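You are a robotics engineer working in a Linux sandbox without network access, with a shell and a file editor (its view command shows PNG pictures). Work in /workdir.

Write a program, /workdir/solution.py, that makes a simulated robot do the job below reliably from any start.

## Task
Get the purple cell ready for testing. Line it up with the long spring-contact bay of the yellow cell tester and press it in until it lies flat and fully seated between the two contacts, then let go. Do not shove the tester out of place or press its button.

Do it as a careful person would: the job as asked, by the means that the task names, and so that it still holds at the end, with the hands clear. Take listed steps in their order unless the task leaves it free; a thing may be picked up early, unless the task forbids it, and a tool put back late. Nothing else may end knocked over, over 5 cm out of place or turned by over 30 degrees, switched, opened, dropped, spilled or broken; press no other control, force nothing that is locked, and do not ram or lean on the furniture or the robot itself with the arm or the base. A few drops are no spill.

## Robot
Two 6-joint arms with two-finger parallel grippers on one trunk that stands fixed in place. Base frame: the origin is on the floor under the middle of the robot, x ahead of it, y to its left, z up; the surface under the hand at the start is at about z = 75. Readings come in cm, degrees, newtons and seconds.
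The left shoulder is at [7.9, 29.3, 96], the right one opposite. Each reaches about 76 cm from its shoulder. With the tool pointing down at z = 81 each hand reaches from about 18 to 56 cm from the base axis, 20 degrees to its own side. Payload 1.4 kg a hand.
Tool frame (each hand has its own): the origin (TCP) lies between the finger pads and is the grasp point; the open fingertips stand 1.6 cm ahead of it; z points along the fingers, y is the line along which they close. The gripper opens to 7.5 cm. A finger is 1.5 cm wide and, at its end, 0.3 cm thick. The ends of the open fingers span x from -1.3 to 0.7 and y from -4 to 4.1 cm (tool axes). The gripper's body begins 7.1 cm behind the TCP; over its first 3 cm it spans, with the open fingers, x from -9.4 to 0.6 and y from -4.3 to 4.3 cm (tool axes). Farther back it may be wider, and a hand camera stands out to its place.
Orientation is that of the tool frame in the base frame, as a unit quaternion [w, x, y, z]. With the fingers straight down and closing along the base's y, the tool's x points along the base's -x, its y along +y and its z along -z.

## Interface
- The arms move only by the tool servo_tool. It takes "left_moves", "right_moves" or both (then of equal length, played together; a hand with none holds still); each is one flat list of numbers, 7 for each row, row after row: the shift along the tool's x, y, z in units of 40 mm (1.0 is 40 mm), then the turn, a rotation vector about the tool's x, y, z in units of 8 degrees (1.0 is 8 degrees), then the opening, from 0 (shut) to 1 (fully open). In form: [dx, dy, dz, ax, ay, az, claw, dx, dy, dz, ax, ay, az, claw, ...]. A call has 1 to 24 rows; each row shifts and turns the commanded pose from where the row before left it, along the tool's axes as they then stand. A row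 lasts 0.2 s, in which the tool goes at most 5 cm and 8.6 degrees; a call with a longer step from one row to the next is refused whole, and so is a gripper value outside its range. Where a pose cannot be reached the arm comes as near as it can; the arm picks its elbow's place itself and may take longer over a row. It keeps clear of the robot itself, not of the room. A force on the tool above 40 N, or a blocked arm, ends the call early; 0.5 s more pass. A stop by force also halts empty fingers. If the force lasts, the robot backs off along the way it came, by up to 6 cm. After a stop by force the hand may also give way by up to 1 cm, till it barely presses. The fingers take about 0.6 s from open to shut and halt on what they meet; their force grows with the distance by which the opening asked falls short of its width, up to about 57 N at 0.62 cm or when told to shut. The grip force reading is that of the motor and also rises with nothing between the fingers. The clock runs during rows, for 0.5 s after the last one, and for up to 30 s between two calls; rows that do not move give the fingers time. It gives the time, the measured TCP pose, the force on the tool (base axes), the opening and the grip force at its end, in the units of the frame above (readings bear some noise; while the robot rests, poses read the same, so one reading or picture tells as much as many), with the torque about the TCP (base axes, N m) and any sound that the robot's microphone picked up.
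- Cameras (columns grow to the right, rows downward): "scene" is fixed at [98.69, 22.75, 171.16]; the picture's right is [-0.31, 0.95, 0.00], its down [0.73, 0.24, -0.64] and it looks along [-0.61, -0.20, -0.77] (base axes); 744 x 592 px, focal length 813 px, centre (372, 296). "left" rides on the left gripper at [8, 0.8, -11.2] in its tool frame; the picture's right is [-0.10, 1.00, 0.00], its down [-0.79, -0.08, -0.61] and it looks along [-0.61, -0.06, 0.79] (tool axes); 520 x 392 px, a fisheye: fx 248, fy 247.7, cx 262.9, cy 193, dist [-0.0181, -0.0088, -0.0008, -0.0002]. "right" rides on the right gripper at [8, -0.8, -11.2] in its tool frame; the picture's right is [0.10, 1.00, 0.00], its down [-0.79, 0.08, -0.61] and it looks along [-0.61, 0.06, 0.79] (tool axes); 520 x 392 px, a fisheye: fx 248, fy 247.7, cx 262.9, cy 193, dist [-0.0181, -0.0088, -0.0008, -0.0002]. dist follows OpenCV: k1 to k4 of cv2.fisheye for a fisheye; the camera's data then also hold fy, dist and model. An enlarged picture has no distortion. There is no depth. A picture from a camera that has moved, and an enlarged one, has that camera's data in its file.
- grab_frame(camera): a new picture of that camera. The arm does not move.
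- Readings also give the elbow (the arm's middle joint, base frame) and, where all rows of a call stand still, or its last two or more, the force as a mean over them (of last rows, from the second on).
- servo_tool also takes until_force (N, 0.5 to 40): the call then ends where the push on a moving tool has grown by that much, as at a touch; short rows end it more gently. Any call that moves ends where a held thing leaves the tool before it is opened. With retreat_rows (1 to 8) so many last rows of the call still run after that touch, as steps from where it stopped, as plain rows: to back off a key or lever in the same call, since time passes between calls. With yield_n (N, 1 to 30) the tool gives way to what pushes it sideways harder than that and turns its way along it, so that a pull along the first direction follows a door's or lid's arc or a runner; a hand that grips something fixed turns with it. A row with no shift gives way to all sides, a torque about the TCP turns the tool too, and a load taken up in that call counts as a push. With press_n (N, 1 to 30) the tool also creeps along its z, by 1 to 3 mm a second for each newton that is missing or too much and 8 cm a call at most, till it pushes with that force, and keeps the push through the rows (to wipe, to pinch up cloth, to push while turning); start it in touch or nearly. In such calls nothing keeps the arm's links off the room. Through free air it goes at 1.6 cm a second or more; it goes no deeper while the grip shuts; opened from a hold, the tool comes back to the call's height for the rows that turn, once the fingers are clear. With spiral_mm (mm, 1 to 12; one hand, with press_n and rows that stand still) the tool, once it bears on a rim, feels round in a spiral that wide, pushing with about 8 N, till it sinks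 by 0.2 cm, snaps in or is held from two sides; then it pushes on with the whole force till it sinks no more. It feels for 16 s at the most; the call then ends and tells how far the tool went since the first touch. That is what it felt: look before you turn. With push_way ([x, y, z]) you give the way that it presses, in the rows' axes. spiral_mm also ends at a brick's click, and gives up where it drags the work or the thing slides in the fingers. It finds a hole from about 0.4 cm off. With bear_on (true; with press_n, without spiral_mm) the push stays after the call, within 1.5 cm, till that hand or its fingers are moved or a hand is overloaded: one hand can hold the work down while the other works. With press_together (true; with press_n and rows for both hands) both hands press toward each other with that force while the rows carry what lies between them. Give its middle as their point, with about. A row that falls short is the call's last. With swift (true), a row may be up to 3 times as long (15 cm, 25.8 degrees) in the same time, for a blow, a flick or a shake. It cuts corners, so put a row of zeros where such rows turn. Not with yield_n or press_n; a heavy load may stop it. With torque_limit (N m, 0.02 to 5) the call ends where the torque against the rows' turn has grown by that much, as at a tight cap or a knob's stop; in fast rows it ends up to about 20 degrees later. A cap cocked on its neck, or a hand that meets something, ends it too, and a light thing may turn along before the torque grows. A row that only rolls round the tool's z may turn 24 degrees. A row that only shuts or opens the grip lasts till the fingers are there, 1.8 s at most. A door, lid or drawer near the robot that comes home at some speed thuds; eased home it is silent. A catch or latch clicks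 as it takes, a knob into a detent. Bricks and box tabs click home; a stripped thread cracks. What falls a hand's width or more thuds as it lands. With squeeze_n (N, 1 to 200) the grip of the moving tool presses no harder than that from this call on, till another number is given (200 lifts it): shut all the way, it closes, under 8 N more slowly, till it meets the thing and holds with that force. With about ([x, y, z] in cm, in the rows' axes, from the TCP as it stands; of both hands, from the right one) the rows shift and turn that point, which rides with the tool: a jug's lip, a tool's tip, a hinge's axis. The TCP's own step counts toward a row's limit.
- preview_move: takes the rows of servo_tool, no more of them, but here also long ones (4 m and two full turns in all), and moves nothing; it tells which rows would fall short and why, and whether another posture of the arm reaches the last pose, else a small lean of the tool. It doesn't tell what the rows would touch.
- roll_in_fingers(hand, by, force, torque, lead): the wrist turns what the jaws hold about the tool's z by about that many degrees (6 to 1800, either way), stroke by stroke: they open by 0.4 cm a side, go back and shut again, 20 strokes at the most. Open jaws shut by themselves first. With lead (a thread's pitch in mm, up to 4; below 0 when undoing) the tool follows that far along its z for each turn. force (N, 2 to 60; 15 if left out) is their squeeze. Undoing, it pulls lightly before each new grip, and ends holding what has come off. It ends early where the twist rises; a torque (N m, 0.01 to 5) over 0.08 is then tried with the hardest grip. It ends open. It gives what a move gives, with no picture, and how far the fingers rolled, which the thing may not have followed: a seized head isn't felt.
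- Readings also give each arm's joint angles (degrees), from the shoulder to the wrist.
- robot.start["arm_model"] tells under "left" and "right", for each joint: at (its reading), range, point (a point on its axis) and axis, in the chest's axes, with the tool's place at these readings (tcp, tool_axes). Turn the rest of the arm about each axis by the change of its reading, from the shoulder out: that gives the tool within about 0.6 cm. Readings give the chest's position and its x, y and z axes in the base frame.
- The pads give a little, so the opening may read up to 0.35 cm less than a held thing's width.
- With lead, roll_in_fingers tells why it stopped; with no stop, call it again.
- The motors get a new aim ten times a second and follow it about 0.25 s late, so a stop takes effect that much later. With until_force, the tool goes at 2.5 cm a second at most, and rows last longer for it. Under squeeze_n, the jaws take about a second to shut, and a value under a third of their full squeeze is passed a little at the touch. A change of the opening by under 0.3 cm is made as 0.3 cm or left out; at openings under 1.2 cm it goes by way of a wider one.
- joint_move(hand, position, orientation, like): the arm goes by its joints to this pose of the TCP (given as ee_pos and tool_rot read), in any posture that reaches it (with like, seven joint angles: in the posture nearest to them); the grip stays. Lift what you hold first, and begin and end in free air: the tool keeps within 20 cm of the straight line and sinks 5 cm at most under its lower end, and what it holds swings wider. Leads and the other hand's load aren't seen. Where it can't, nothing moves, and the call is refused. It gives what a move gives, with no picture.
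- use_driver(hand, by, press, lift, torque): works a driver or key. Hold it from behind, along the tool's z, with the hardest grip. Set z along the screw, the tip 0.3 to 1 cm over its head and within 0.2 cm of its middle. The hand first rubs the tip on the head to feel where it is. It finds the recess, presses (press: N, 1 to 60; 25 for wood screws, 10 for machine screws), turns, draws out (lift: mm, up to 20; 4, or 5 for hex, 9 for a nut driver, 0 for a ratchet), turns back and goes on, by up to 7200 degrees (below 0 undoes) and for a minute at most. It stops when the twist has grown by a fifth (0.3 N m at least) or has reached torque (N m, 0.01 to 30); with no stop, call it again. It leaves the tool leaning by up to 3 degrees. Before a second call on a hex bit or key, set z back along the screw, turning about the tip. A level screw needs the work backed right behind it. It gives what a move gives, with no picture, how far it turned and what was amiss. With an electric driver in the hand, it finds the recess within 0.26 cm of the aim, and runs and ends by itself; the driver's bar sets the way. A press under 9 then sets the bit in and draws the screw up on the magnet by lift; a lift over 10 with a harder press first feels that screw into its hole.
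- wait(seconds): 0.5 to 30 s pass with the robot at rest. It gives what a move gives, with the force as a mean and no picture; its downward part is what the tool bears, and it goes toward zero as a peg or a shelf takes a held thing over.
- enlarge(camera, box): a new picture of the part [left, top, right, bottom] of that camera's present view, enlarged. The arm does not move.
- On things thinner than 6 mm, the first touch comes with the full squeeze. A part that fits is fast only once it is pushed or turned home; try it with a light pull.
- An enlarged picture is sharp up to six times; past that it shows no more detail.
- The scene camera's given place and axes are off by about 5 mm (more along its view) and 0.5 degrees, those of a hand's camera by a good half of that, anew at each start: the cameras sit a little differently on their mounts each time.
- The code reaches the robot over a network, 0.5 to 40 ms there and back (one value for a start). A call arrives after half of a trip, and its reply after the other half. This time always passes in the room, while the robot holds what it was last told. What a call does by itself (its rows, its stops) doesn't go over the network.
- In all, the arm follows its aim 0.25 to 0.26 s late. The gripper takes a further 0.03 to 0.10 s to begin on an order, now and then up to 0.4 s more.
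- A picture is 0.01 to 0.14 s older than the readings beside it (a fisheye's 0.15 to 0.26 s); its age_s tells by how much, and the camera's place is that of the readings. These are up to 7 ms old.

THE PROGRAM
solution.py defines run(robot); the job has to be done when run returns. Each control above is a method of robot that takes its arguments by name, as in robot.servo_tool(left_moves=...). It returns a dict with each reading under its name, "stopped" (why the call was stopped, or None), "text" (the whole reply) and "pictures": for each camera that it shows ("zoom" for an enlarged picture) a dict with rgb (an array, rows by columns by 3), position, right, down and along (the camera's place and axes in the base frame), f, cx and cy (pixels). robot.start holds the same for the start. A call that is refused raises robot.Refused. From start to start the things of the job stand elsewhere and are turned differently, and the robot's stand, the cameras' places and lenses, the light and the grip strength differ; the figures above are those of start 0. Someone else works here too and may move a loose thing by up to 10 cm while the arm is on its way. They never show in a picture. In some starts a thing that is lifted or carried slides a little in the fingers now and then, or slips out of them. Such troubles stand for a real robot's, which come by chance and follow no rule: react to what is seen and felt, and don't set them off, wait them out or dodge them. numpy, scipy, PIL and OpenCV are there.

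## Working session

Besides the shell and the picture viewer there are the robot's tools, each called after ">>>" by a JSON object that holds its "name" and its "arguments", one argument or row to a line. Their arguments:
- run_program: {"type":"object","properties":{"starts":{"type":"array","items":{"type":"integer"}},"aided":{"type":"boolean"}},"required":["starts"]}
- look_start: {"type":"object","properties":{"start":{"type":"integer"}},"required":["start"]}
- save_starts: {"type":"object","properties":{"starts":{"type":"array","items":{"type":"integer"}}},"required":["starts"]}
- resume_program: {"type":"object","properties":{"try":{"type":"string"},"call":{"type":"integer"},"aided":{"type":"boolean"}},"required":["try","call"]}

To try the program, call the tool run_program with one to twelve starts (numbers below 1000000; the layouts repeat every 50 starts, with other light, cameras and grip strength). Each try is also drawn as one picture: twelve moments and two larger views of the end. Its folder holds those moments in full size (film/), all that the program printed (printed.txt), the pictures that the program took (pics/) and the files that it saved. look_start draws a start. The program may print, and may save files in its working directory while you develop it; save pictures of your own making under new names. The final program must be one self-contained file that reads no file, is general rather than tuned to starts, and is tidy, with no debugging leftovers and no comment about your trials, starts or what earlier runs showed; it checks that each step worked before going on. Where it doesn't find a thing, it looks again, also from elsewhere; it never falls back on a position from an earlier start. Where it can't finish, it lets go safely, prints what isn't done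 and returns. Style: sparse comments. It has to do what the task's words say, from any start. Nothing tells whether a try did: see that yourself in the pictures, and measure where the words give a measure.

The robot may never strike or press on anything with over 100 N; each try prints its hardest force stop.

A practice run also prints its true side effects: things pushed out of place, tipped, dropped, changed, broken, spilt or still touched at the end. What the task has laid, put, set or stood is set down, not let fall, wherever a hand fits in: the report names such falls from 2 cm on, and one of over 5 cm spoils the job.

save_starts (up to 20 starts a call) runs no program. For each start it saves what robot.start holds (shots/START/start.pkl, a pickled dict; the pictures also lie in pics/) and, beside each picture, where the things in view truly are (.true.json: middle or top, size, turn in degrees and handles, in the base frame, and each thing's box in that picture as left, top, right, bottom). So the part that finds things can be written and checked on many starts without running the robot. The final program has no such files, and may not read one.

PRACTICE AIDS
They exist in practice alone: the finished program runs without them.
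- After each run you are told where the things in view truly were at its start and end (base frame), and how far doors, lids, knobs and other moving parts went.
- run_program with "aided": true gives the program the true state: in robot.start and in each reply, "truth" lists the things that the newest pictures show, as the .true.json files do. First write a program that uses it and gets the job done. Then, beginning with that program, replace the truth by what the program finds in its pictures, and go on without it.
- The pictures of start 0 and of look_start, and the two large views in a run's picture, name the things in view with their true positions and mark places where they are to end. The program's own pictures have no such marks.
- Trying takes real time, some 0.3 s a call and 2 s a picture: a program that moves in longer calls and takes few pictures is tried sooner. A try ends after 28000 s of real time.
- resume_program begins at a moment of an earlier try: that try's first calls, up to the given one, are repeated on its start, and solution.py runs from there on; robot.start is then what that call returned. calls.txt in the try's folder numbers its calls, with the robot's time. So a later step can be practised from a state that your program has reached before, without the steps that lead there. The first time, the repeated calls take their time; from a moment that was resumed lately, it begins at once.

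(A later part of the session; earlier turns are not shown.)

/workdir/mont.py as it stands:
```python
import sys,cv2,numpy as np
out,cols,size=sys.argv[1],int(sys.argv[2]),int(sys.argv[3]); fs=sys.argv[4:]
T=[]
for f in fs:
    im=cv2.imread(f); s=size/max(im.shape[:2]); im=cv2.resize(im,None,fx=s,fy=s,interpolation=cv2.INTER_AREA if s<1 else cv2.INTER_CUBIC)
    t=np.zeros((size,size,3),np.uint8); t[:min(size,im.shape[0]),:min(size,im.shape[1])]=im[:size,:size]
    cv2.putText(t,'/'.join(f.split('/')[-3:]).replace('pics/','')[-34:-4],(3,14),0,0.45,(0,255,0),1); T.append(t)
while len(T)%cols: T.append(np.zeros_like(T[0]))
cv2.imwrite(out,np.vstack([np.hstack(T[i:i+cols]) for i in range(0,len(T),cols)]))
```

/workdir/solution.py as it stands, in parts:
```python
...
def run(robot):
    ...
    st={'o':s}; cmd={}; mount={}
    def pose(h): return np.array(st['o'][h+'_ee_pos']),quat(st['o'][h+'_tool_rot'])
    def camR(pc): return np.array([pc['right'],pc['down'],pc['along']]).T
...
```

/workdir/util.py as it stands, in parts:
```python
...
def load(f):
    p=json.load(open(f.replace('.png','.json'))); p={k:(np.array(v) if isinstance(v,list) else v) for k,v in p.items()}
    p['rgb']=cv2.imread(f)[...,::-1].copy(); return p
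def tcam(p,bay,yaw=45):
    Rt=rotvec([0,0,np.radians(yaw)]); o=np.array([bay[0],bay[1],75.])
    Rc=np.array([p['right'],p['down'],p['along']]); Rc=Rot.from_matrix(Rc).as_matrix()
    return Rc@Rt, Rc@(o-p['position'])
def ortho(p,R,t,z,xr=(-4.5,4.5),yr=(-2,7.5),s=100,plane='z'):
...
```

View /workdir/pics/a.png

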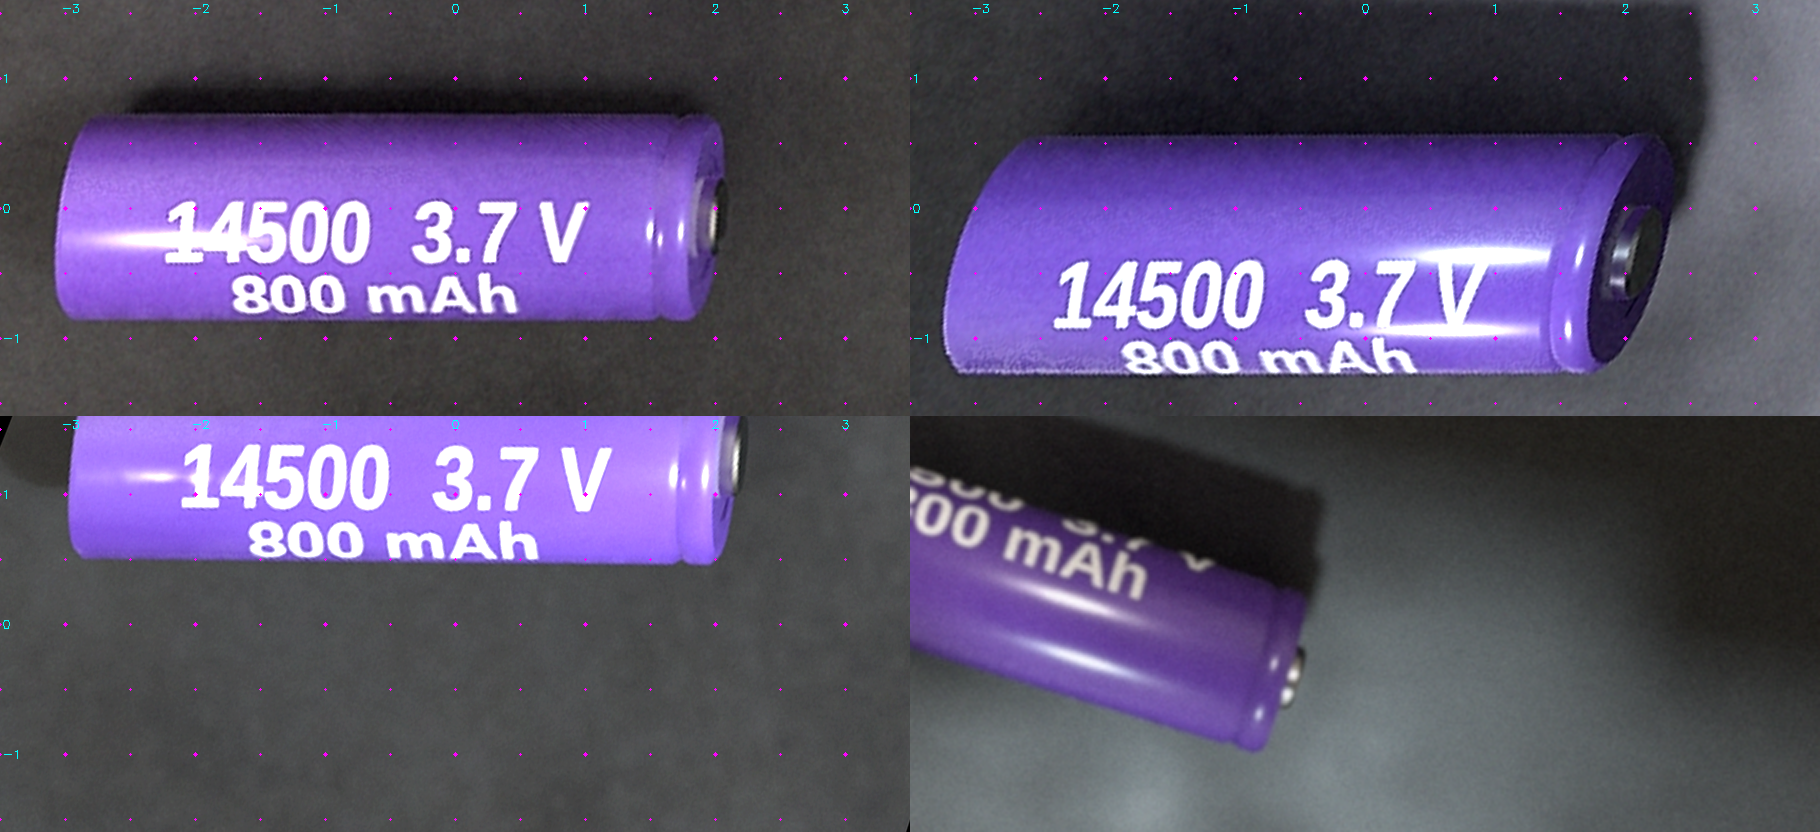

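```bash
mkdir -p /workdir/src; cd /workdir/src; cat > a_geom.py <<'E'
"""Seat the purple cell in the bay of the yellow tester, plus end to the plus contact.

Lengths are in cm. The tester's frame has its origin on the table under the middle of the
bay, x toward the plus post and y toward the label.
"""
import cv2
import numpy as np
from scipy.ndimage import gaussian_filter1d
from scipy.optimize import least_squares
from scipy.spatial.transform import Rotation

UP = np.array([0.0, 0.0, 1.0])
TABLE = 75.0
DECK, RAIL, POST = 1.2, 1.64, 2.5
CELL_R, CELL_HALF, CELL_ROUND, NUB = 0.70, 2.435, 0.08, 0.13
TIP = np.array([0.0, 0.0, 1.6])


class Trouble(Exception):
    """A step did not work out."""


# ---------------------------------------------------------------- geometry

def unit(v):
    return v / np.maximum(np.linalg.norm(v, axis=-1, keepdims=True), 1e-9)


def turn(vector):
    return cv2.Rodrigues(np.asarray(vector, float))[0]


def turn_vector(R):
    return Rotation.from_matrix(R).as_rotvec()


def turn_onto(a, b):
    n = np.cross(a, b)
    return turn(unit(n) * np.arctan2(np.linalg.norm(n), a @ b))


def pose(R=np.eye(3), p=(0, 0, 0)):
    T = np.eye(4)
    T[:3, :3], T[:3, 3] = R, p
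    return T


def inverse(T):
    return pose(T[:3, :3].T, -T[:3, :3].T @ T[:3, 3])


def apply(T, points):
    return np.asarray(points, float) @ T[:3, :3].T + T[:3, 3]


def shifted(T, by):
    return pose(T[:3, :3], T[:3, 3] + by)


def gap(A, B):
    """Shift and rotation vector from pose A to pose B."""
    return np.r_[B[:3, 3] - A[:3, 3], turn_vector(B[:3, :3] @ A[:3, :3].T)]


def moved(T, twist):
    return pose(turn(twist[3:]) @ T[:3, :3], T[:3, 3] + twist[:3])


def facing(axis, roll=0.0, pitch=0.0):
    """Tool pointing down with its x along the level axis, then rolled about that and pitched."""
    x = unit(np.array([axis[0], axis[1], 0.0]))
    R = np.column_stack([x, np.cross(-UP, x), -UP])
    return R @ turn([np.radians(roll), 0, 0]) @ turn([0, np.radians(pitch), 0])


E
cat > b_vision.py <<'E'
# ---------------------------------------------------------------- pictures

class View:
    """A pinhole picture; place is the camera's pose in the base frame, as read."""

    def __init__(self, picture):
        self.rgb = np.ascontiguousarray(picture["rgb"], dtype=np.uint8)
        self.f, self.centre = picture["f"], np.array([picture["cx"], picture["cy"]]) - 0.5
        self.place = camera_pose(picture)
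        self.smooth = cv2.GaussianBlur(self.rgb.astype(np.float32), (0, 0), 1.0)

    def pixels(self, points):
        return self.centre + self.f * points[..., :2] / points[..., 2:]

    def rays(self, pixels):
        return unit(np.concatenate([(pixels - self.centre) / self.f,
                                    np.ones(pixels.shape[:-1] + (1,))], -1))

    def colours(self, pixels):
        pixels = pixels.astype(np.float32)
        return cv2.remap(self.smooth, pixels[..., 0], pixels[..., 1], cv2.INTER_LINEAR,
                         borderMode=cv2.BORDER_REPLICATE)

    def inside(self, pixels, margin=3):
        return np.all((pixels > margin) & (pixels < np.array(self.rgb.shape[1::-1]) - 1 - margin), -1)

    def on_level(self, pixels, height, place):
        rays = self.rays(pixels) @ place[:3, :3].T
        return place[:3, 3] + rays * ((height - place[2, 3]) / np.minimum(rays[..., 2:], -0.05))

    def edges(self, pixels, normals, weights, reach):
        """Offset and strength of the steepest rise in weighted colour along each normal."""
        steps = np.arange(-reach - 3, reach + 3.1, 0.5)
        line = pixels[:, None] + steps[:, None] * normals[:, None]
        side = np.stack([-normals[:, 1], normals[:, 0]], -1)[:, None]
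        colours = sum(self.colours(line + k * side) for k in (-2, 0, 2)) / 3
        slope = 2 * gaussian_filter1d((colours * weights[:, None]).sum(-1), 1.5, axis=1, order=1)
        slope, steps = slope[:, 5:-5], steps[5:-5]
        peak = np.clip(slope.argmax(1), 1, len(steps) - 2)
        a, b, c = (slope[np.arange(len(peak)), peak + k] for k in (-1, 0, 1))
        offset = steps[peak] + 0.5 * np.clip(0.5 * (a - c) / np.minimum(a - 2 * b + c, -1e-6), -1, 1)
        return offset, np.where((np.abs(offset) < reach) & self.inside(pixels), b, 0)


def camera_pose(picture):
    axes = np.column_stack([picture["right"], picture["down"], picture["along"]])
    return pose(Rotation.from_matrix(axes).as_matrix(), picture["position"])


def raw_pixels(picture, points):
    """Where points in a camera's own frame lie in its unenlarged picture."""
    across = np.maximum(np.hypot(points[:, 0], points[:, 1]), 1e-9)
    angle = np.arctan2(across, points[:, 2])
    if picture.get("model") == "fisheye":
        radius = angle * (1 + sum(k * angle ** (2 * i + 2) for i, k in enumerate(picture["dist"])))
    else:
        radius = np.tan(np.minimum(angle, 1.4))
    return [picture["cx"], picture["cy"]] + picture["f"] * points[:, :2] * (radius / across)[:, None]


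def hue_sat_value(colours):
    hsv = cv2.cvtColor(colours.astype(np.float32), cv2.COLOR_RGB2HSV)
    return hsv[..., 0], hsv[..., 1], hsv[..., 2]


def is_purple(colours):
    h, s, v = hue_sat_value(colours)
    return (h > 247) & (h < 292) & (s > 0.3) & (s * v > 14)


def is_yellow(colours):
    h, s, v = hue_sat_value(colours)
    return (h > 30) & (h < 64) & (s > 0.48) & (v > 45)


def blobs(mask, join):
    """Pixel lists of the mask's patches, largest first; gaps up to join pixels are bridged."""
    mask = cv2.morphologyEx(mask.astype(np.uint8), cv2.MORPH_OPEN, np.ones((2, 2), np.uint8)) & mask
    size = int(join) | 1
    joined = cv2.dilate(mask, cv2.getStructuringElement(cv2.MORPH_ELLIPSE, (size, size)))
    count, labels = cv2.connectedComponents(joined)
    labels = labels * mask
    sizes = np.bincount(labels.ravel(), minlength=count)
    return [np.argwhere(labels == i)[:, ::-1].astype(float)
            for i in np.argsort(-sizes[1:])[:12] + 1 if sizes[i] >= 25]


# ---------------------------------------------------------------- the tester

def tester_edges(eye):
    """Points on the tester's sharp edges, their directions, and the colour that rises to their left."""
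    lines = []

    def box(x0, x1, y0, y1, z, weights, sides="brtl", spacing=0.12):
        corners = [(x0, y0, z), (x1, y0, z), (x1, y1, z), (x0, y1, z)]
        lines.extend((corners[i], corners[(i + 1) % 4], weights, spacing)
                     for i in range(4) if "brtl"[i] in sides)

    bright, black = (0.3, 0.4, 0.3), (-0.5, -0.5, 0)
    box(-2.4, 2.4, 4.0, 6.0, 1.26, bright)
    box(-2.6, 2.6, 3.8, 6.2, 1.22, black)
    box(-2.16, -0.72, 4.125, 5.125, 1.26, (0, -0.5, -0.5), "btl")
    box(-0.72, 0.72, 4.125, 5.125, 1.26, (0, 0, -1), "bt")
    box(0.72, 2.16, 4.125, 5.125, 1.26, (-0.6, 0, -0.4))
    box(-3.1, 0.1, 1.7, 3.0, 1.26, bright)
    box(-3.3, 0.3, 1.5, 3.2, 1.22, black)
    box(2.71, 3.19, -0.6, 0.6, POST, (1, -1, 0), spacing=0.05)
    box(-3.19, -2.71, -0.6, 0.6, POST, (-1, 0, 1), "bt", 0.05)
    box(-3.135, -2.765, -0.06, 0.06, POST, (0.5, 0.5, 0), spacing=0.04)
    box(2.765, 3.135, -0.06, 0.06, POST, (0, 0.5, 0.5), "lr", 0.04)
    box(2.89, 3.01, -0.185, 0.185, POST, (0, 0.5, 0.5), "bt", 0.04)
    for low, high in ((0.81, 1.04), (-1.04, -0.81)):
        box(-2.5, 2.5, low, high, DECK if eye[1] < low else RAIL, black, "b", 0.2)
        box(-2.5, 2.5, low, high, DECK if eye[1] > high else RAIL, black, "t", 0.2)
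    out = []
    for a, b, weights, spacing in lines:
        a, b = np.array(a), np.array(b)
        shares = np.linspace(0, 1, max(2, int(np.linalg.norm(b - a) / spacing)) + 2)[1:-1]
        out += [(a + s * (b - a), unit(b - a), weights) for s in shares]
    return [np.array(column, float) for column in zip(*out)]


def tester_plan(scale):
    """Top view of the tester, 9 cm square about (0, 2.5), as maps of yellow, pale, red and green."""
    plan = np.zeros((9 * scale, 9 * scale, 4), np.float32)
    for x0, x1, y0, y1, colour in (
            (-3.8, 3.8, -1.5, 3.7, 0), (-3, 3, 3.7, 6.6, 0), (-2.6, 2.6, 3.8, 6.2, None),
            (-2.4, 2.4, 4, 6, 1), (-2.16, -0.72, 4.1, 5.1, 2), (-0.72, 0.72, 4.1, 5.1, 0),
            (0.72, 2.16, 4.1, 5.1, 3), (-3.3, 0.3, 1.5, 3.2, None), (-3.1, 0.1, 1.7, 3, 1),
            (1.4, 2.6, 1.9, 3.1, None), (-3.2, 3.2, -1.05, 1.05, None), (-2.6, 2.6, -0.75, 0.75, 0)):
        patch = plan[round((7 - y1) * scale):round((7 - y0) * scale),
                     round((x0 + 4.5) * scale):round((x1 + 4.5) * scale)]
        patch[:] = 0 if colour is None else np.eye(4)[colour]
    return plan - plan.mean((0, 1))


def match_tester(view, guess, angles, sizes, scale=10):
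    """Rough pose of the tester in the camera's frame: the best match of its plan near a guess."""
    middle = np.array([0, 2.5, DECK])
    steps = (np.arange(15 * scale) + 0.5) / scale - 7.5
    x, y = np.meshgrid(steps, -steps)
    pixels = view.pixels(apply(guess, np.stack([x, y, 0 * x], -1) + middle))
    colours = view.colours(pixels) * view.inside(pixels, 0)[..., None]
    h, s, v = hue_sat_value(colours)
    yellow = is_yellow(colours)
    if yellow.sum() < 3 * scale ** 2:
        return None
    light = np.percentile(v[yellow], 60)
    maps = np.stack([yellow, (s < 0.3) & (v > 0.7 * light), ((h < 18) | (h > 340)) & (s > 0.4) & (v > 45),
                     (h > 105) & (h < 175) & (s > 0.33) & (v > 40)], -1).astype(np.float32)
    plan, best = tester_plan(scale), None
    half = (len(steps) - 1) / 2
    for angle in angles:
        for size in sizes:
            warp = cv2.getRotationMatrix2D((half, half), -angle, size)
            scores = cv2.matchTemplate(cv2.warpAffine(maps, warp, maps.shape[:2]), plan, cv2.TM_CCORR)
            _, score, _, corner = cv2.minMaxLoc(scores)
            if best is None or score > best[0]:
                spot = cv2.invertAffineTransform(warp) @ [*(np.array(corner) + (len(plan) - 1) / 2), 1]
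                best = score, angle, size, (spot - half) / scale
    _, angle, size, (dx, dy) = best
    R = guess[:3, :3] @ turn(np.radians(angle) * UP)
    return pose(R, size * apply(guess, middle + [dx, -dy, 0]) - R @ middle)


def fit_tester(view, guess, tilt_doubt):
    """Pose of the tester in the camera's frame from its edges, and how many of them agree."""
    T, per_cm = guess, view.f / guess[2, 3]
    for reach in (0.3, 0.2, 0.12, 0.06, 0.04, 0.03):
        reach = max(2.5, reach * per_cm)
        points, directions, weights = tester_edges(inverse(T)[:3, 3])
        pixels = view.pixels(apply(T, points))
        along = unit(view.pixels(apply(T, points + 0.01 * directions)) - pixels)
        normals = np.stack([along[:, 1], -along[:, 0]], -1)
        offset, strength = view.edges(pixels, normals, weights, reach)
        good = strength > max(3.0, 0.15 * np.percentile(strength, 90))
        if good.sum() < 30:
            return T, 0
        points, normals, found = points[good], normals[good], (pixels + offset[:, None] * normals)[good]
        scale = max(0.5, reach / 6)

        def misses(x):
            trial = T @ pose(turn(x[3:]), x[:3])
            off = ((view.pixels(apply(trial, points)) - found) * normals).sum(1)
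            return np.r_[softened(off, scale), scale * (guess[:3, 2] @ trial[:3, :2]) / np.radians(tilt_doubt)]

        fit = least_squares(misses, np.zeros(6), method="lm", x_scale=[1, 1, 1, 0.2, 0.2, 0.2], max_nfev=150)
        T = T @ pose(turn(fit.x[3:]), fit.x[:3])
    return T, int((np.abs(fit.fun[:-2]) < 0.65).sum())


def softened(misses, scale):
    """Residuals whose squares add up to a Cauchy loss."""
    return np.sign(misses) * scale * np.sqrt(np.log1p((misses / scale) ** 2))


# ---------------------------------------------------------------- the cell

class Rod:
    """The middle of the cell's purple body and the direction of its axis."""

    def __init__(self, middle, axis):
        self.middle, self.axis = np.asarray(middle, float), unit(np.asarray(axis, float))

    def seen_from(self, T):
        return Rod(apply(T, self.middle), T[:3, :3] @ self.axis)

    def toward(self, direction):
        return Rod(self.middle, self.axis if self.axis @ direction >= 0 else -self.axis)

    def across(self):
        """Unit vectors across the axis: toward the frame's origin, and to the side."""
        near = unit(self.axis * (self.middle @ self.axis) - self.middle)
        return near, np.cross(self.axis, near)

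    def changed(self, x):
        near, side = self.across()
        return Rod(self.middle + x[:3], self.axis + x[3] * near + x[4] * side)


def cell_outline(rod):
    """Points and surface normals round the outline of a cell given in the camera's frame."""
    near, side = rod.across()
    limb = np.arccos(min(0.9, CELL_R / max(-(rod.middle @ near), 1e-6)))
    inner_half, inner_r = CELL_HALF - CELL_ROUND, CELL_R - CELL_ROUND
    points, normals = [], []
    for sign in (-1, 1):
        normal = np.cos(limb) * near + sign * np.sin(limb) * side
        points.append(rod.middle + np.outer(np.linspace(-2.25, 2.25, 46), rod.axis) + CELL_R * normal)
        normals.append(np.tile(normal, (46, 1)))
        end, out = rod.middle + sign * inner_half * rod.axis, sign * rod.axis
        angles = np.linspace(-limb, limb, 32) if end @ out > 0 else np.linspace(limb, 2 * np.pi - limb, 32)
        radial = np.outer(np.cos(angles[1:-1]), near) + np.outer(np.sin(angles[1:-1]), side)
        rim = end + inner_r * radial
        normal = unit(radial * abs(end @ out) + np.outer(np.abs((rim * radial).sum(1) + CELL_ROUND), out))
        points.append(rim + CELL_ROUND * normal)
        normals.append(normal)
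    return np.vstack(points), np.vstack(normals)


def fit_cell(view, patch, guess, prior):
    """The cell in the camera's frame and the share of its outline that is seen.

    It is first fitted to the hull of its purple patch, then to the edges; prior(rod) gives
    further residuals in units of their doubt.
    """
    angles = np.linspace(0, 2 * np.pi, 72, endpoint=False)
    directions = np.array([np.cos(angles), np.sin(angles)])
    extent = (cv2.convexHull(patch.astype(np.float32))[:, 0] @ directions).max(0)
    per_cm, rod = view.f / guess.middle[2], guess
    for scale in (0.5 * per_cm, 0.06 * per_cm):
        def hull_misses(x):
            trial = rod.changed(x)
            off = (view.pixels(cell_outline(trial)[0]) @ directions).max(0) - extent
            return np.r_[softened(off, scale), 0.08 * per_cm * prior(trial)]

        rod = rod.changed(least_squares(hull_misses, np.zeros(5), method="lm", max_nfev=200).x)
    for reach in (0.14, 0.08, 0.05, 0.04):
        reach = max(2.5, reach * per_cm)
        points, outward = cell_outline(rod)
        pixels = view.pixels(points)
        normals = unit(view.pixels(points - 0.01 * outward) - pixels)
        offset, strength = view.edges(pixels, normals, np.tile([0.2, -1, 0.8], (len(pixels), 1)), reach)
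        found = pixels + offset[:, None] * normals
        good = (strength > 1.5) & is_purple(view.colours((found + 3.5 * normals)[None]))[0]
        if good.sum() < 20:
            return rod, 0.0
        scale = max(0.7, reach / 6)

        def edge_misses(x):
            trial = rod.changed(x)
            off = ((view.pixels(cell_outline(trial)[0]) - found) * normals).sum(1)
            return np.r_[softened(off[good], scale), 1.5 * scale * prior(trial)]

        fit = least_squares(edge_misses, np.zeros(5), method="lm", max_nfev=200)
        rod = rod.changed(fit.x)
    return rod, float((np.abs(fit.fun[:good.sum()]) < 1.0).sum() / len(good))


def lying_cells(view, place, height):
    """Purple patches of about a cell's size, each with the rod it would be at that height."""
    per_cm = view.f / np.linalg.norm(view.on_level(np.array(view.rgb.shape[1::-1]) / 2, height, place)
                                     - place[:3, 3])
    found = []
    for patch in blobs(is_purple(view.smooth), max(3, 0.25 * per_cm)):
        spots = view.on_level(cv2.convexHull(patch.astype(np.float32))[:, 0], height, place)
        box = cv2.minAreaRect(spots[:, :2].astype(np.float32))
        corners = cv2.boxPoints(box)
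        axis = max(corners[1] - corners[0], corners[2] - corners[1], key=np.linalg.norm)
        filled = len(patch) / max(cv2.contourArea(cv2.convexHull(patch.astype(np.float32))), 1)
        if 3.2 < max(box[1]) < 8 and 0.8 < min(box[1]) < 3.2 and filled > 0.45:
            found.append((patch, Rod([*box[0], height], [*axis, 0])))
    return found


E
cat > c_arm.py <<'E'
# ---------------------------------------------------------------- the arms

class Chain:
    """Kinematics of one arm."""

    def __init__(self, start, name):
        model = start["arm_model"][name]
        chest = pose(np.array(start["chest axes"]).T, start["chest position"])
        self.used = [i for i, axis in enumerate(model["axis"]) if np.linalg.norm(axis) > 0.5]
        self.home = np.radians(model["at"])[self.used]
        self.limits = np.radians(model["range"])[self.used]
        self.points = apply(chest, model["point"])[self.used]
        self.axes = unit(np.array(model["axis"])[self.used] @ chest[:3, :3].T)
        self.tool = chest @ pose(Rotation.from_matrix(np.array(model["tool_axes"]).T).as_matrix(), model["tcp"])

    def forward(self, q):
        """The tool's pose, the Jacobian and a point on each joint."""
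        T, points, axes = np.eye(4), [], []
        for point, axis, angle in zip(self.points, self.axes, q - self.home):
            points.append(apply(T, point))
            axes.append(T[:3, :3] @ axis)
            R = turn(axis * angle)
            T = T @ pose(R, point - R @ point)
        T, points, axes = T @ self.tool, np.array(points), np.array(axes)
        return T, np.vstack([np.cross(axes, T[:3, 3] - points).T, axes.T]), points

    def solve(self, target, q):
        weights = np.array([1, 1, 1, 20, 20, 20])
        for _ in range(40):
            T, J, _ = self.forward(q)
            miss, J = weights * gap(T, target), weights[:, None] * J
            if np.linalg.norm(miss) < 0.005:
                return q
            step = np.linalg.solve(J.T @ J + 0.3 * np.eye(6), J.T @ miss)
            q = np.clip(q + step * min(1, 0.5 / np.abs(step).max()), *self.limits.T)
        return None


E
cd ..; cat > t2.py <<'E'
exec(open('src/a_geom.py').read()+open('src/b_vision.py').read())
from util import load
import time,pickle,json
np.set_printoptions(precision=3,suppress=True,linewidth=200)
for f,b in [('runs/004_start4/pics/001_zoom.png',(52.4,4.2)),('runs/004_start3/pics/001_zoom.png',(48.9,.6))]+[(f'runs/006_start10/pics/{i:03d}_zoom.png',(45.3,4.2)) for i in(1,5,8,10,12,15)]:
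    v=View(load(f)); t0=time.time()
    g=inverse(v.place)@pose(turn(UP*np.radians(45)),[*b,75])
    g2=match_tester(v,g,range(-9,10,3),(.94,1,1.06)); t1=time.time()
    T,n=fit_tester(v,g2,5)
    print(f,n,inverse(T)[:3,3],gap(g2,T),round(t1-t0,2),round(time.time()-t1,2))
for f in ['runs/004_start4/pics/002_zoom.png','runs/004_start3/pics/002_zoom.png','runs/006_start10/pics/002_zoom.png']:
    v=View(load(f)); t0=time.time()
    (patch,rod),*_=lying_cells(v,v.place,75.7)
    r,sh=fit_cell(v,patch,rod.seen_from(inverse(v.place)),lambda r:np.array([(r.seen_from(v.place).middle[2]-75.7)/3,r.seen_from(v.place).axis[2]/.02]))
    r=r.seen_from(v.place); print(r.middle,r.axis,sh,time.time()-t0)
for s in range(40):
    d=pickle.load(open(f'shots/{s}/start.pkl','rb')); v=View(d['pictures']['scene'])
    th=[t for c in('scene','left','right') for t in json.load(open(f'shots/{s}/pics/000_{c}.true.json'))['things'] if t['name']=='lithium cell' and t['centre'][2]<75.8][0]
    L=lying_cells(v,v.place,75.7)
    print(s,[(np.round(r.middle[:2]-th['centre'][:2],1).tolist(),round((np.degrees(np.arctan2(r.axis[1],r.axis[0]))-th['yaw']+90)%180-90),len(p)) for p,r in L],end=' | ')
E
python3 t2.py
```

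```text
runs/004_start4/pics/001_zoom.png 680 [ 18.541 -24.088  70.674] [ 0.017  0.224  0.936  0.003 -0.004  0.004] 0.07 0.06
runs/004_start3/pics/001_zoom.png 664 [-45.213 -43.91   53.568] [-0.054 -0.014 -0.39  -0.006  0.008 -0.   ] 0.07 0.06
runs/006_start10/pics/001_zoom.png 660 [ 27.709 -19.713  63.071] [-0.031 -0.158 -0.535 -0.008  0.004  0.002] 0.06 0.06
runs/006_start10/pics/005_zoom.png 653 [-6.807  2.209 17.147] [-0.093  0.105 -0.595  0.004 -0.047  0.004] 0.06 0.05
runs/006_start10/pics/008_zoom.png 681 [-5.588  8.064 15.789] [-0.138  0.304 -0.427 -0.028 -0.022 -0.01 ] 0.07 0.06
runs/006_start10/pics/010_zoom.png 679 [ 0.215 10.947 15.65 ] [-0.026 -0.065  0.361 -0.034  0.006  0.006] 0.06 0.06
runs/006_start10/pics/012_zoom.png 687 [ 5.228  9.309 15.421] [ 0.     0.1    0.148 -0.025  0.027  0.02 ] 0.07 0.06
runs/006_start10/pics/015_zoom.png 695 [ 7.41   4.288 16.302] [ 0.059  0.104 -0.014  0.006  0.032  0.028] 0.06 0.05
[40.064 -5.29  75.011] [ 0.547 -0.837  0.006] 0.875 0.06608700752258301
[33.999 -9.819 75.653] [0.676 0.737 0.015] 0.8552631578947368 0.05247783660888672
[37.698 -1.569 76.142] [ 0.555 -0.832  0.007] 0.868421052631579 0.06409049034118652
0 [([-0.5, 0.5], -1, 244)] | 1 [([0.6, -1.0], 0, 370)] | 2 [([-0.1, 0.9], 1, 232)] | 3 [([0.2, 0.7], 0, 594)] | 4 [([-0.3, 0.5], 0, 461)] | 5 [([0.2, -0.5], 2, 291)] | 6 [([-1.0, -0.8], -1, 489)] | 7 [([0.1, 0.5], 2, 589)] | 8 [([-0.4, -0.5], 0, 383)] | 9 [([-1.1, -0.2], 0, 585)] | 10 [([0.9, 1.1], -1, 585)] | 11 [([-0.7, 0.6], 0, 462)] | 12 [([0.1, 0.3], 0, 574)] | 13 [([0.7, 1.7], 3, 229)] | 14 [([0.7, -0.2], 0, 530)] | 15 [([-0.8, -0.3], 1, 388)] | 16 [([-1.3, -0.0], 0, 466)] | 17 [([-0.2, 0.4], 0, 538)] | 18 [([-0.8, 0.2], 1, 357)] | 19 [([0.3, 0.1], -1, 477)] | 20 [([-0.1, -0.3], 0, 430)] | 21 [([0.1, -1.3],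 0, 553)] | 22 [([-0.2, 0.3], 0, 528)] | 23 [([0.8, 0.2], -1, 595)] | 24 [([-0.1, 0.1], 0, 445)] | 25 [([-1.0, 0.3], 0, 447)] | 26 [([-0.8, -0.0], -1, 489)] | 27 [([-1.1, -0.3], 0, 409)] | 28 [([-0.1, -1.3], -1, 242)] | 29 [([-1.1, 1.4], 0, 468)] | 30 [([-0.1, -0.2], 0, 452)] | 31 [([-0.3, 0.2], 2, 519)] | 32 [([0.2, -0.1], 1, 522)] | 33 [([0.2, 0.1], 0, 630)] | 34 [([-1.3, -0.1], -1, 396)] | 35 [([-0.4, -0.1], 1, 552)] | 36 [([0.3, 0.1], -1, 689)] | 37 [([1.1, -0.2], 1, 488)] | 38 [([-0.0, 0.9], 0, 431)] | 39 [([-1.0, 0.3], -1, 413)] | 
```

```bash
cd /workdir; cat > exp_lib.py <<'E'
import pickle
np.set_printoptions(precision=2,suppress=True,linewidth=220)
LOG=[]
class Bot:
    def __init__(s,robot):
        s.r=robot; s.o=robot.start; s.cmd={h:s.tool(h) for h in('left','right')}; s.claw={h:s.o[h+'_opening']/7.5 for h in s.cmd}
        s.pic=robot.start['pictures']; s.truth=s.o.get('truth')
        s.mount={h:inverse(s.cmd[h])@camera_pose(s.pic[h]) for h in s.cmd if h in s.pic}
    def tool(s,h='left'):
        q=s.o[h+'_tool_rot']; return pose(Rotation.from_quat([*q[1:],q[0]]).as_matrix(),s.o[h+'_ee_pos'])
    def go(s,T,claw=None,h='left',step=2.,rest=0,n=None,**k):
        A=s.cmd[h]; g=gap(A,T); s.claw[h]=min(1,s.claw[h] if claw is None else claw)
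        n=n or max(1,int(np.ceil(max(np.linalg.norm(g[:3])/step,np.degrees(np.linalg.norm(g[3:]))/7))))
        rows=[]
        for i in range(n):
            R=moved(A,g*i/n)[:3,:3]; rows+=[*(R.T@g[:3]/n/4),*(np.degrees(R.T@g[3:])/n/8),s.claw[h]]
        rows+=[0,0,0,0,0,0,s.claw[h]]*rest
        rows=[float(x) for x in rows]
        for i in range(0,len(rows),168):
            s.o=s.r.servo_tool(**{h+'_moves':rows[i:i+168]},**k)
        s.cmd[h]=T; s.truth=s.o.get('truth')
        LOG.append(dict(h=h,cmd=T,T=s.tool(h),o={k:v for k,v in s.o.items() if k not in('pictures','truth')},k=k))
        pickle.dump(LOG,open('log.pkl','wb'))
        if s.o['stopped']: print('STOP',s.o['stopped'])
    def zoom(s,c,pts):
        place=camera_pose(s.pic[c]) if c=='scene' else s.tool(c)@s.mount[c]
        px=raw_pixels(s.pic[c],apply(inverse(place),pts)); H,W=s.pic[c]['rgb'].shape[:2]
        lo=np.clip(px.min(0),0,[W-20,H-20]); hi=np.clip(px.max(0),lo+20,[W,H])
        o=s.r.enlarge(camera=c,box=[int(x) for x in(*lo,*hi)]); s.truth=o.get('truth')
        return View(o['pictures']['zoom'])
    def ball(s,c,P,r):
        place=camera_pose(s.pic[c]) if c=='scene' else s.tool(c)@s.mount[c]
        d=unit(P-place[:3,3]); a=unit(np.cross(place[:3,1],d)); b=np.cross(d,a)
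        return s.zoom(c,P+r*np.array([a,-a,b,-b]))
    def tcell(s):
        c=[t for t in s.truth if t['name']=='lithium cell' and t['centre'][1]>-17]
        return [(t['centre'],t['yaw'],t['tilt']) for t in c]
    def rep(s,tag,h='left'):
        g=gap(s.cmd[h],s.tool(h)); o=s.o
        print(tag,'pos',s.tool(h)[:3,3],'lag',g[:3],np.degrees(g[3:]),'F',o.get(h+'_mean force',o[h+'_ft_force']),'op',o[h+'_opening'],o[h+'_grip_force'])
def held(b,v,h='left'):
    Tm=inverse(b.tool(h))@v.place
    P=blobs(is_purple(v.smooth),25); patch=np.vstack([p for p in P if len(p)>300])
    r,sh=fit_cell(v,patch,Rod([-.2,0,1],[1,0,0]).seen_from(inverse(Tm)),lambda r:np.array([r.seen_from(Tm).middle[1]/1,r.seen_from(Tm).axis[1]/.1]))
    return r,sh,r.seen_from(Tm)
def see_tester(v,Tb):
    g=match_tester(v,inverse(v.place)@Tb,range(-9,10,3),(.94,1,1.06)); return fit_tester(v,g,5)
def pick(b,phi_flip=False):
    for dz in(5,2.2):
      for it in range(1):
        v=b.ball('scene',np.array([40,-5,75.]),18) if dz==5 else None
        if v:
            cell=lying_cells(v,v.place,75.7)[0][1]
            t=b.tcell()[0]; plus=np.array([np.cos(np.radians(t[1])),np.sin(np.radians(t[1])),0]); cell=cell.toward(plus if phi_flip else -plus)
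        R=facing(cell.axis); b.go(pose(R,cell.middle+dz*UP-R@[-.2,0,1]),.45,rest=1); b.rep('over')
        v=b.ball('left',cell.middle,5.5 if dz==5 else 4)
        patch,rod=lying_cells(v,v.place,75.7)[0]
        r,sh=fit_cell(v,patch,rod.seen_from(inverse(v.place)),lambda r:np.array([(r.seen_from(v.place).middle[2]-75.7)/3,r.seen_from(v.place).axis[2]/.1]))
        cell=r.seen_from(v.place).toward(cell.axis); print('cell',cell.middle,cell.axis,sh,b.tcell())
    R=facing(cell.axis); lag=gap(b.cmd['left'],b.tool())[:3]*[1,1,0]
    G=pose(R,cell.middle-R@[-.2,0,1]-lag)
    for dz in(1,.5,.2,0,-.2,-.4,-.6,-.8,-1.0,-1.2):
        b.go(shifted(G,dz*UP),rest=2); b.rep(f'down {dz}')
    b.ball('left',cell.middle,4)
    for dz in(-.6,-.3,0,.2):
        b.go(shifted(G,dz*UP),rest=2); b.rep(f'up {dz}')
    b.go(b.cmd['left'],0,rest=4,squeeze_n=25); b.rep('shut')
    v=b.ball('left',cell.middle,4); r,sh,rt=held(b,v); print('held',rt.middle,rt.axis,sh,b.tcell())
    b.go(shifted(G,3.5*UP),step=1,rest=1); b.rep('lift')
    v=b.ball('left',apply(b.tool(),[0,0,1]),3.5); r,sh,rt=held(b,v); print('held',rt.middle,rt.axis,sh,b.tcell())
    return rt
E
cat > body.py <<'E'
def run(robot):
    b=Bot(robot)
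    bay=[t for t in b.truth if t['name']=='tester bay'][0]['top']; Tb=pose(turn(UP*np.radians(45)),[*bay[:2],75])
    b.go(pose(facing([-1,0]),[27,-35,98]),h='right',step=4)
    rt=pick(b)
    R=facing(-Tb[:3,0]); b.go(pose(R,apply(Tb,[0,0,4.6])-R@rt.middle),rest=1)
    for it,z in enumerate((4.2,3.6,3.6,3.6,3.6,3.6,3.3,3.0,2.7,2.4,2.1,1.8,1.5,1.2)):
        v=b.ball('left',apply(b.tool(),[0,0,1.5])+Tb[:3,1]*1.5,4.6)
        T,n=see_tester(v,Tb); r,sh,rt=held(b,v); Tb=v.place@T
        c=r.seen_from(inverse(T)).toward([1,0,0])
        print(it,'n',n,round(sh,2),'cell',c.middle,np.degrees(c.axis[1:]),'in tool',rt.middle,np.degrees(rt.axis[1:]),'Tb',Tb[:3,3],b.tcell())
        if it in(5,9,13): b.ball('scene',apply(Tb,[0,1,2]),5)
        cb=c.seen_from(Tb); dR=turn_onto(cb.axis,Tb[:3,0]); goal=apply(Tb,[-.065,0,z])
        C=b.cmd['left']
        if it<9: b.go(pose(dR@C[:3,:3],goal+dR@(C[:3,3]-cb.middle)),rest=2)
        else: b.go(shifted(C,-.4*UP),rest=2)
        b.rep('  mv')
E
cat src/a_geom.py src/b_vision.py src/c_arm.py exp_lib.py body.py > solution.py
```

```text
(no output)
```

>>> {"name": "run_program", "arguments": {
  "starts": [0],
  "aided": true
}}

```text
start 0: the program ran to its end; ended at 47 s after 57 calls; force stops 0; side effects: tester is still touched; cell purple is still touched; picture: runs/007_start0/film.png
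truly, at the start (base frame, cm): lithium cell middle [40.3, -1.7, 75.7], turned 11.0 degrees; tester bay top [48.9, 7.7, 76.2], turned 45.0 degrees; left pad reverse key middle [42.6, -17.0, 77.5], slid to -0.0 (shut 0.0, open 0.2); lithium cell middle [39.4, -18.6, 75.9], turned -129.0 degrees; left pad inner key middle [42.7, -18.9, 77.5], slid to -0.0 (shut 0.0, open 0.2); left pad outer key middle [44.6, -16.8, 77.5], slid to -0.0 (shut 0.0, open 0.2); test button middle [48.5, 10.9, 76.5], slid to -0.0 (shut 0.0, open 0.2); remote control lid middle [41.0, -19.8, 77.0], turned to -0.0 degrees (shut 0.0, open 125.0); right pad reverse key middle [38.4, -22.2, 77.5], slid to -0.0 (shut 0.0, open 0.2); cell tester middle [47.0, 9.6, 76.2], turned 45.0 degrees; right pad inner key middle [40.2, -22.1, 77.5], slid to -0.0 (shut 0.0, open 0.2); left pad forward key middle [44.6, -18.7, 77.5], slid to -0.0 (shut 0.0, open 0.2); remote control middle [41.1, -20.0, 76.0], turned -129.0 degrees; right pad outer key middle [38.6, -24.0, 77.5], slid to -0.0 (shut 0.0, open 0.2); right pad forward key middle [40.5, -24.0, 77.5], slid to -0.0 (shut 0.0, open 0.2); near small motor middle [39.9, -28.1, 75.8], turned 53.0 degrees
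truly, at the end (base frame, cm): lithium cell middle [48.8, 7.6, 77.3], turned 45.0 degrees; tester bay top [48.8, 7.6, 76.2], turned 44.0 degrees; cell tester middle [47.0, 9.5, 76.2], turned 44.0 degrees; test button middle [48.5, 10.8, 76.5], slid to -0.0 (shut 0.0, open 0.2); craft stick offcut middle [62.0, 9.0, 75.1], turned -35.0 degrees; craft stick middle [58.3, -3.9, 75.1], turned -132.0 degrees; craft stick middle [60.7, -2.5, 75.1], turned -125.0 degrees; craft stick middle [64.1, 1.9, 75.1], turned -127.0 degrees; craft stick middle [63.1, -1.0, 75.1], turned -132.0 degrees; lithium cell middle [22.0, -38.2, 76.1], turned -134.0 degrees; cell tray middle [23.7, -39.9, 75.7], turned -135.0 degrees; left pad outer key middle [44.6, -16.8, 77.5], slid to -0.0 (shut 0.0, open 0.2); craft stick offcut middle [71.4, -1.4, 75.1], turned -95.0 degrees; left pad reverse key middle [42.6, -17.0, 77.5], slid to -0.0 (shut 0.0, open 0.2); cardboard plate middle [73.5, 9.9, 75.1], turned -131.0 degrees; near gear motor middle [39.0, -30.0, 75.5], turned 71.0 degrees
truly, parts that move: left pad reverse key slides from 0 (shut) to 2 (open) mm: -0 at the start, -0 to -0 on the way, -0 at the end; left pad inner key slides from 0 (shut) to 2 (open) mm: -0 at the start, -0 to -0 on the way, -0 at the end; left pad outer key slides from 0 (shut) to 2 (open) mm: -0 at the start, -0 to -0 on the way, -0 at the end; test button slides from 0 (shut) to 2 (open) mm: -0 at the start, -0 to -0 on the way, -0 at the end; remote control lid turns from 0 (shut) to 125 (open) degrees: -0 at the start, -0 to -0 on the way, -0 at the end; right pad reverse key slides from 0 (shut) to 2 (open) mm: -0 at the start, -0 to -0 on the way, -0 at the end; right pad inner key slides from 0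 (shut) to 2 (open) mm: -0 at the start, -0 to -0 on the way, -0 at the end; left pad forward key slides from 0 (shut) to 2 (open) mm: -0 at the start, -0 to -0 on the way, -0 at the end
-0.41  0.12  1.27] [ 0.39 -2.66] Tb [48.7   8.43 74.79] [([48.7, 7.8, 78.5], 45.0, 35)]
  mv pos [48.7   7.98 79.87] lag [-0.05  0.1   0.13] [ 0.26 -0.51 -0.12] F [-8.1, 3.14, -0.11] op 1.32 20.6
5 n 559 0.61 cell [-0.05 -0.07  3.84] [-0.07 -0.03] in tool [-0.38  0.15  1.24] [ 0.43 -3.09] Tb [48.66  8.44 74.8 ] [([48.9, 7.7, 78.9], 45.0, 36)]
  mv pos [48.7   7.98 79.85] lag [0.02 0.07 0.35] [ 0.34 -0.44 -0.19] F [-5.33, 1.87, 0.96] op 1.32 20.7
6 n 559 0.61 cell [-0.05 -0.06  3.83] [-0.07 -0.12] in tool [-0.38  0.15  1.25] [ 0.44 -3.21] Tb [48.66  8.44 74.78] [([48.9, 7.7, 78.9], 45.0, 36)]
  mv pos [48.86  7.9  79.43] lag [ 0.26 -0.05  0.45] [ 0.02 -0.69 -0.26] F [0.04, 0.0, 1.77] op 1.32 20.8
7 n 553 0.63 cell [ 0.05 -0.28  3.42] [-0.07  0.35] in tool [-0.42  0.1   1.25] [ 0.47 -2.83] Tb [48.7   8.44 74.78] [([49.1, 7.6, 78.5], 45.0, 36)]
  mv pos [48.44  8.05 78.72] lag [ 0.13 -0.03  0.15] [ 0.34 -0.55 -0.24] F [2.11, -1.21, 0.57] op 1.32 21.1
8 n 586 0.5 cell [-0.06  0.17  2.7 ] [ 0.61 -0.14] in tool [-0.41  0.14  1.25] [ 0.38 -3.1 ] Tb [48.65  8.35 74.78] [([48.7, 7.8, 77.7], 45.0, 36)]
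  mv pos [48.39  8.   78.74] lag [-0.02  0.05  0.17] [ 0.31 -0.19  0.27] F [-7.01, 3.04, 0.21] op 1.32 20.9
9 n 579 0.51 cell [-0.06  0.2   2.71] [ 0.75 -0.2 ] in tool [-0.43  0.13  1.23] [ 0.39 -2.97] Tb [48.65  8.28 74.8 ] [([48.6, 7.8, 77.8], 45.0, 36)]
  mv pos [48.46  7.97 78.46] lag [0.05 0.02 0.29] [ 0.24 -0.34  0.27] F [-5.51, 2.1, 1.27] op 1.32 20.6
10 n 611 0.45 cell [-0.04  0.12  2.47] [ 0.99 -0.48] in tool [-0.38  0.13  1.21] [ 0.46 -3.33] Tb [48.62  8.27 74.79] [([48.7, 7.7, 77.5], 45.0, 36)]
  mv pos [48.53  7.95 78.4 ] lag [0.12 0.   0.63] [ 0.13 -0.38  0.27] F [-3.77, 1.56, 2.27] op 1.32 21.0
11 n 603 0.45 cell [-0.01  0.04  2.4 ] [ 0.99 -0.47] in tool [-0.41  0.14  1.24] [ 0.42 -3.25] Tb [48.63  8.32 74.77] [([48.7, 7.7, 77.4], 45.0, 36)]
  mv pos [48.55  7.93 78.31] lag [ 0.14 -0.02  0.94] [ 0.03 -0.42  0.27] F [-3.06, 1.18, 2.97] op 1.32 21.1
12 n 600 0.45 cell [-0.01 -0.    2.34] [ 0.93 -0.49] in tool [-0.41  0.12  1.19] [ 0.47 -3.26] Tb [48.65  8.3  74.78] [([48.8, 7.6, 77.4], 45.0, 36)]
  mv pos [48.56  7.9  78.27] lag [ 0.15 -0.05  1.3 ] [ 0.03 -0.42  0.27] F [-0.35, 0.26, 5.19] op 1.32 20.3
13 n 603 0.45 cell [-0.   -0.02  2.29] [ 0.94 -0.36] in tool [-0.39  0.16  1.25] [ 0.48 -3.11] Tb [48.61  8.3  74.74] [([48.8, 7.6, 77.3], 45.0, 36)]
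  mv pos [48.55  7.9  78.26] lag [ 0.14 -0.05  1.69] [-0.08 -0.47  0.27] F [3.26, -1.35, 6.05] op 1.32 21.0
```

```bash
cd /workdir; head -32 runs/007_start0/printed.txt; F=(runs/007_start0/pics/*zoom.png); echo ${#F[@]}; python3 mont.py pics/a.png 4 480 ${F[1]} ${F[3]} ${F[4]} ${F[5]} ${F[11]} ${F[12]} ${F[16]} ${F[17]} ${F[18]} ${F[20]} ${F[21]} ${F[22]}
```

```text
over pos [39.67 -1.03 81.98] lag [-0.    0.26  0.28] [-0.22 -0.14 -0.16] F [-3.8, 4.3, 0.6] op 3.37 0.0
cell [40.18 -0.76 75.51] [-0.99 -0.14  0.05] 0.9276315789473685 [([40.3, -1.7, 75.7], 11.0, 0)]
over pos [40.15 -0.92 79.21] lag [ 0.17 -0.13  0.5 ] [-0.43 -0.49  0.18] F [0.3, -0.3, 1.0] op 3.37 0.1
cell [40.48 -0.58 75.5 ] [-0.99 -0.14  0.06] 1.0 [([40.3, -1.7, 75.7], 11.0, 0)]
down 1 pos [40.31 -0.5  77.98] lag [ 0.2  -0.02  0.48] [-0.42 -0.49  0.19] F [-0.32, -0.55, 2.2] op 3.37 0.1
down 0.5 pos [40.3  -0.57 77.58] lag [ 0.19 -0.09  0.58] [-0.42 -0.49  0.19] F [-0.9, 0.84, 2.03] op 3.37 0.1
down 0.2 pos [40.36 -0.54 77.36] lag [ 0.25 -0.06  0.66] [-0.42 -0.49  0.19] F [-0.16, -0.39, 2.15] op 3.37 0.0
down 0 pos [40.29 -0.57 77.06] lag [ 0.18 -0.09  0.56] [-0.32 -0.37  0.07] F [-1.92, 1.2, 2.08] op 3.37 0.0
down -0.2 pos [40.35 -0.59 76.92] lag [ 0.24 -0.11  0.62] [-0.42 -0.49  0.07] F [-0.8, 0.82, 1.82] op 3.37 0.1
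down -0.4 pos [40.41 -0.65 76.81] lag [ 0.3  -0.17  0.71] [-0.53 -0.61  0.07] F [0.46, -0.64, 1.68] op 3.37 0.0
down -0.6 pos [40.38 -0.64 76.71] lag [ 0.27 -0.16  0.81] [-0.53 -0.61  0.07] F [-0.19, -0.03, 3.22] op 3.37 0.1
down -0.8 pos [40.38 -0.64 76.7 ] lag [ 0.27 -0.16  1.  ] [-0.53 -0.61  0.07] F [-0.62, 0.58, 3.31] op 3.37 0.1
down -1.0 pos [40.37 -0.67 76.69] lag [ 0.26 -0.19  1.19] [-0.53 -0.61  0.07] F [-3.7, 2.76, 4.15] op 3.37 0.4
down -1.2 pos [40.35 -0.68 76.68] lag [ 0.24 -0.2   1.38] [-0.53 -0.61  0.07] F [-3.46, 2.97, 5.45] op 3.37 0.2
up -0.6 pos [40.38 -0.66 76.7 ] lag [ 0.27 -0.18  0.8 ] [-0.53 -0.61  0.07] F [-3.34, 2.57, 1.86] op 3.37 0.1
up -0.3 pos [40.38 -0.65 76.71] lag [ 0.27 -0.17  0.51] [-0.53 -0.61  0.07] F [-3.3, 1.91, 1.38] op 3.37 0.1
up 0 pos [40.37 -0.65 76.72] lag [ 0.26 -0.17  0.22] [-0.54 -0.5   0.07] F [-2.61, 1.51, 0.7] op 3.37 0.1
up 0.2 pos [40.28 -0.59 76.77] lag [ 0.17 -0.11  0.07] [-0.32 -0.37  0.07] F [-1.03, 0.41, 0.11] op 3.37 0.1
shut pos [40.1  -0.51 76.74] lag [-0.01 -0.03  0.04] [-0.11 -0.01 -0.04] F [-1.14, 1.12, 0.28] op 1.32 20.5
held [-0.31  0.12  1.19] [ 1.    0.01 -0.06] 0.6447368421052632 [([40.2, -1.2, 75.7], 11.0, 35)]
lift pos [39.8  -0.19 79.08] lag [-0.31  0.29 -0.92] [ 0.74  0.86 -0.04] F [1.2, -0.6, -2.1] op 1.32 20.3
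held [-0.37  0.13  1.25] [ 1.    0.01 -0.06] 0.6381578947368421 [([39.9, -0.9, 77.9], 11.0, 34)]
0 n 566 0.62 cell [-0.23 -0.49  5.35] [ 1.61 -0.64] in tool [-0.41  0.14  1.21] [ 0.41 -3.06] Tb [48.62  8.43 74.81] [([49.1, 7.2, 80.4], 47.0, 36)]
  mv pos [48.62  7.75 80.26] lag [ 0.19 -0.08  0.55] [-0.33 -0.14  0.21] F [2.79, -1.39, 0.53] op 1.32 21.1
1 n 563 0.66 cell [-0.21 -0.2   4.17] [0.78 0.21] in tool [-0.44  0.14  1.31] [ 0.42 -2.54] Tb [48.64  8.45 74.78] [([48.8, 7.4, 79.3], 46.0, 36)]
  mv pos [48.49  7.95 79.69] lag [ 0.12 -0.13  0.55] [ 0.02 -0.1   0.22] F [-1.51, 0.08, 0.87] op 1.32 20.7
2 n 560 0.6 cell [-0.29  0.04  3.73] [-0.   -1.27] in tool [-0.34  0.1   1.19] [ 0.4  -4.06] Tb [48.7   8.43 74.77] [([48.7, 7.6, 78.7], 45.0, 36)]
  mv pos [48.52  8.15 79.07] lag [-0.02 -0.04  0.08] [-0.22  0.21 -0.09] F [2.84, -1.82, 0.27] op 1.32 21.0
3 n 566 0.59 cell [0.01 0.16 3.02] [-0.13  0.84] in tool [-0.41  0.14  1.28] [ 0.28 -2.75] Tb [48.68  8.43 74.78] [([48.7, 7.8, 78.1], 45.0, 36)]
  mv pos [48.53  8.17 79.49] lag [-0.11  0.13 -0.08] [ 0.39  0.1  -0.14] F [-5.41, 1.7, -0.3] op 1.32 20.5
4 n 563 0.65 cell [-0.02  0.18  3.43] [-0.21  0.68] in tool [-0.41  0.12  1.27] [ 0.39 -2.66] Tb [48.7   8.43 74.79] [([48.7, 7.8, 78.5], 45.0, 35)]
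  mv pos [48.7   7.98 79.87] lag [-0.05  0.1   0.13] [ 0.26 -0.51 -0.12] F [-8.1, 3.14, -0.11] op 1.32 20.6
23
```

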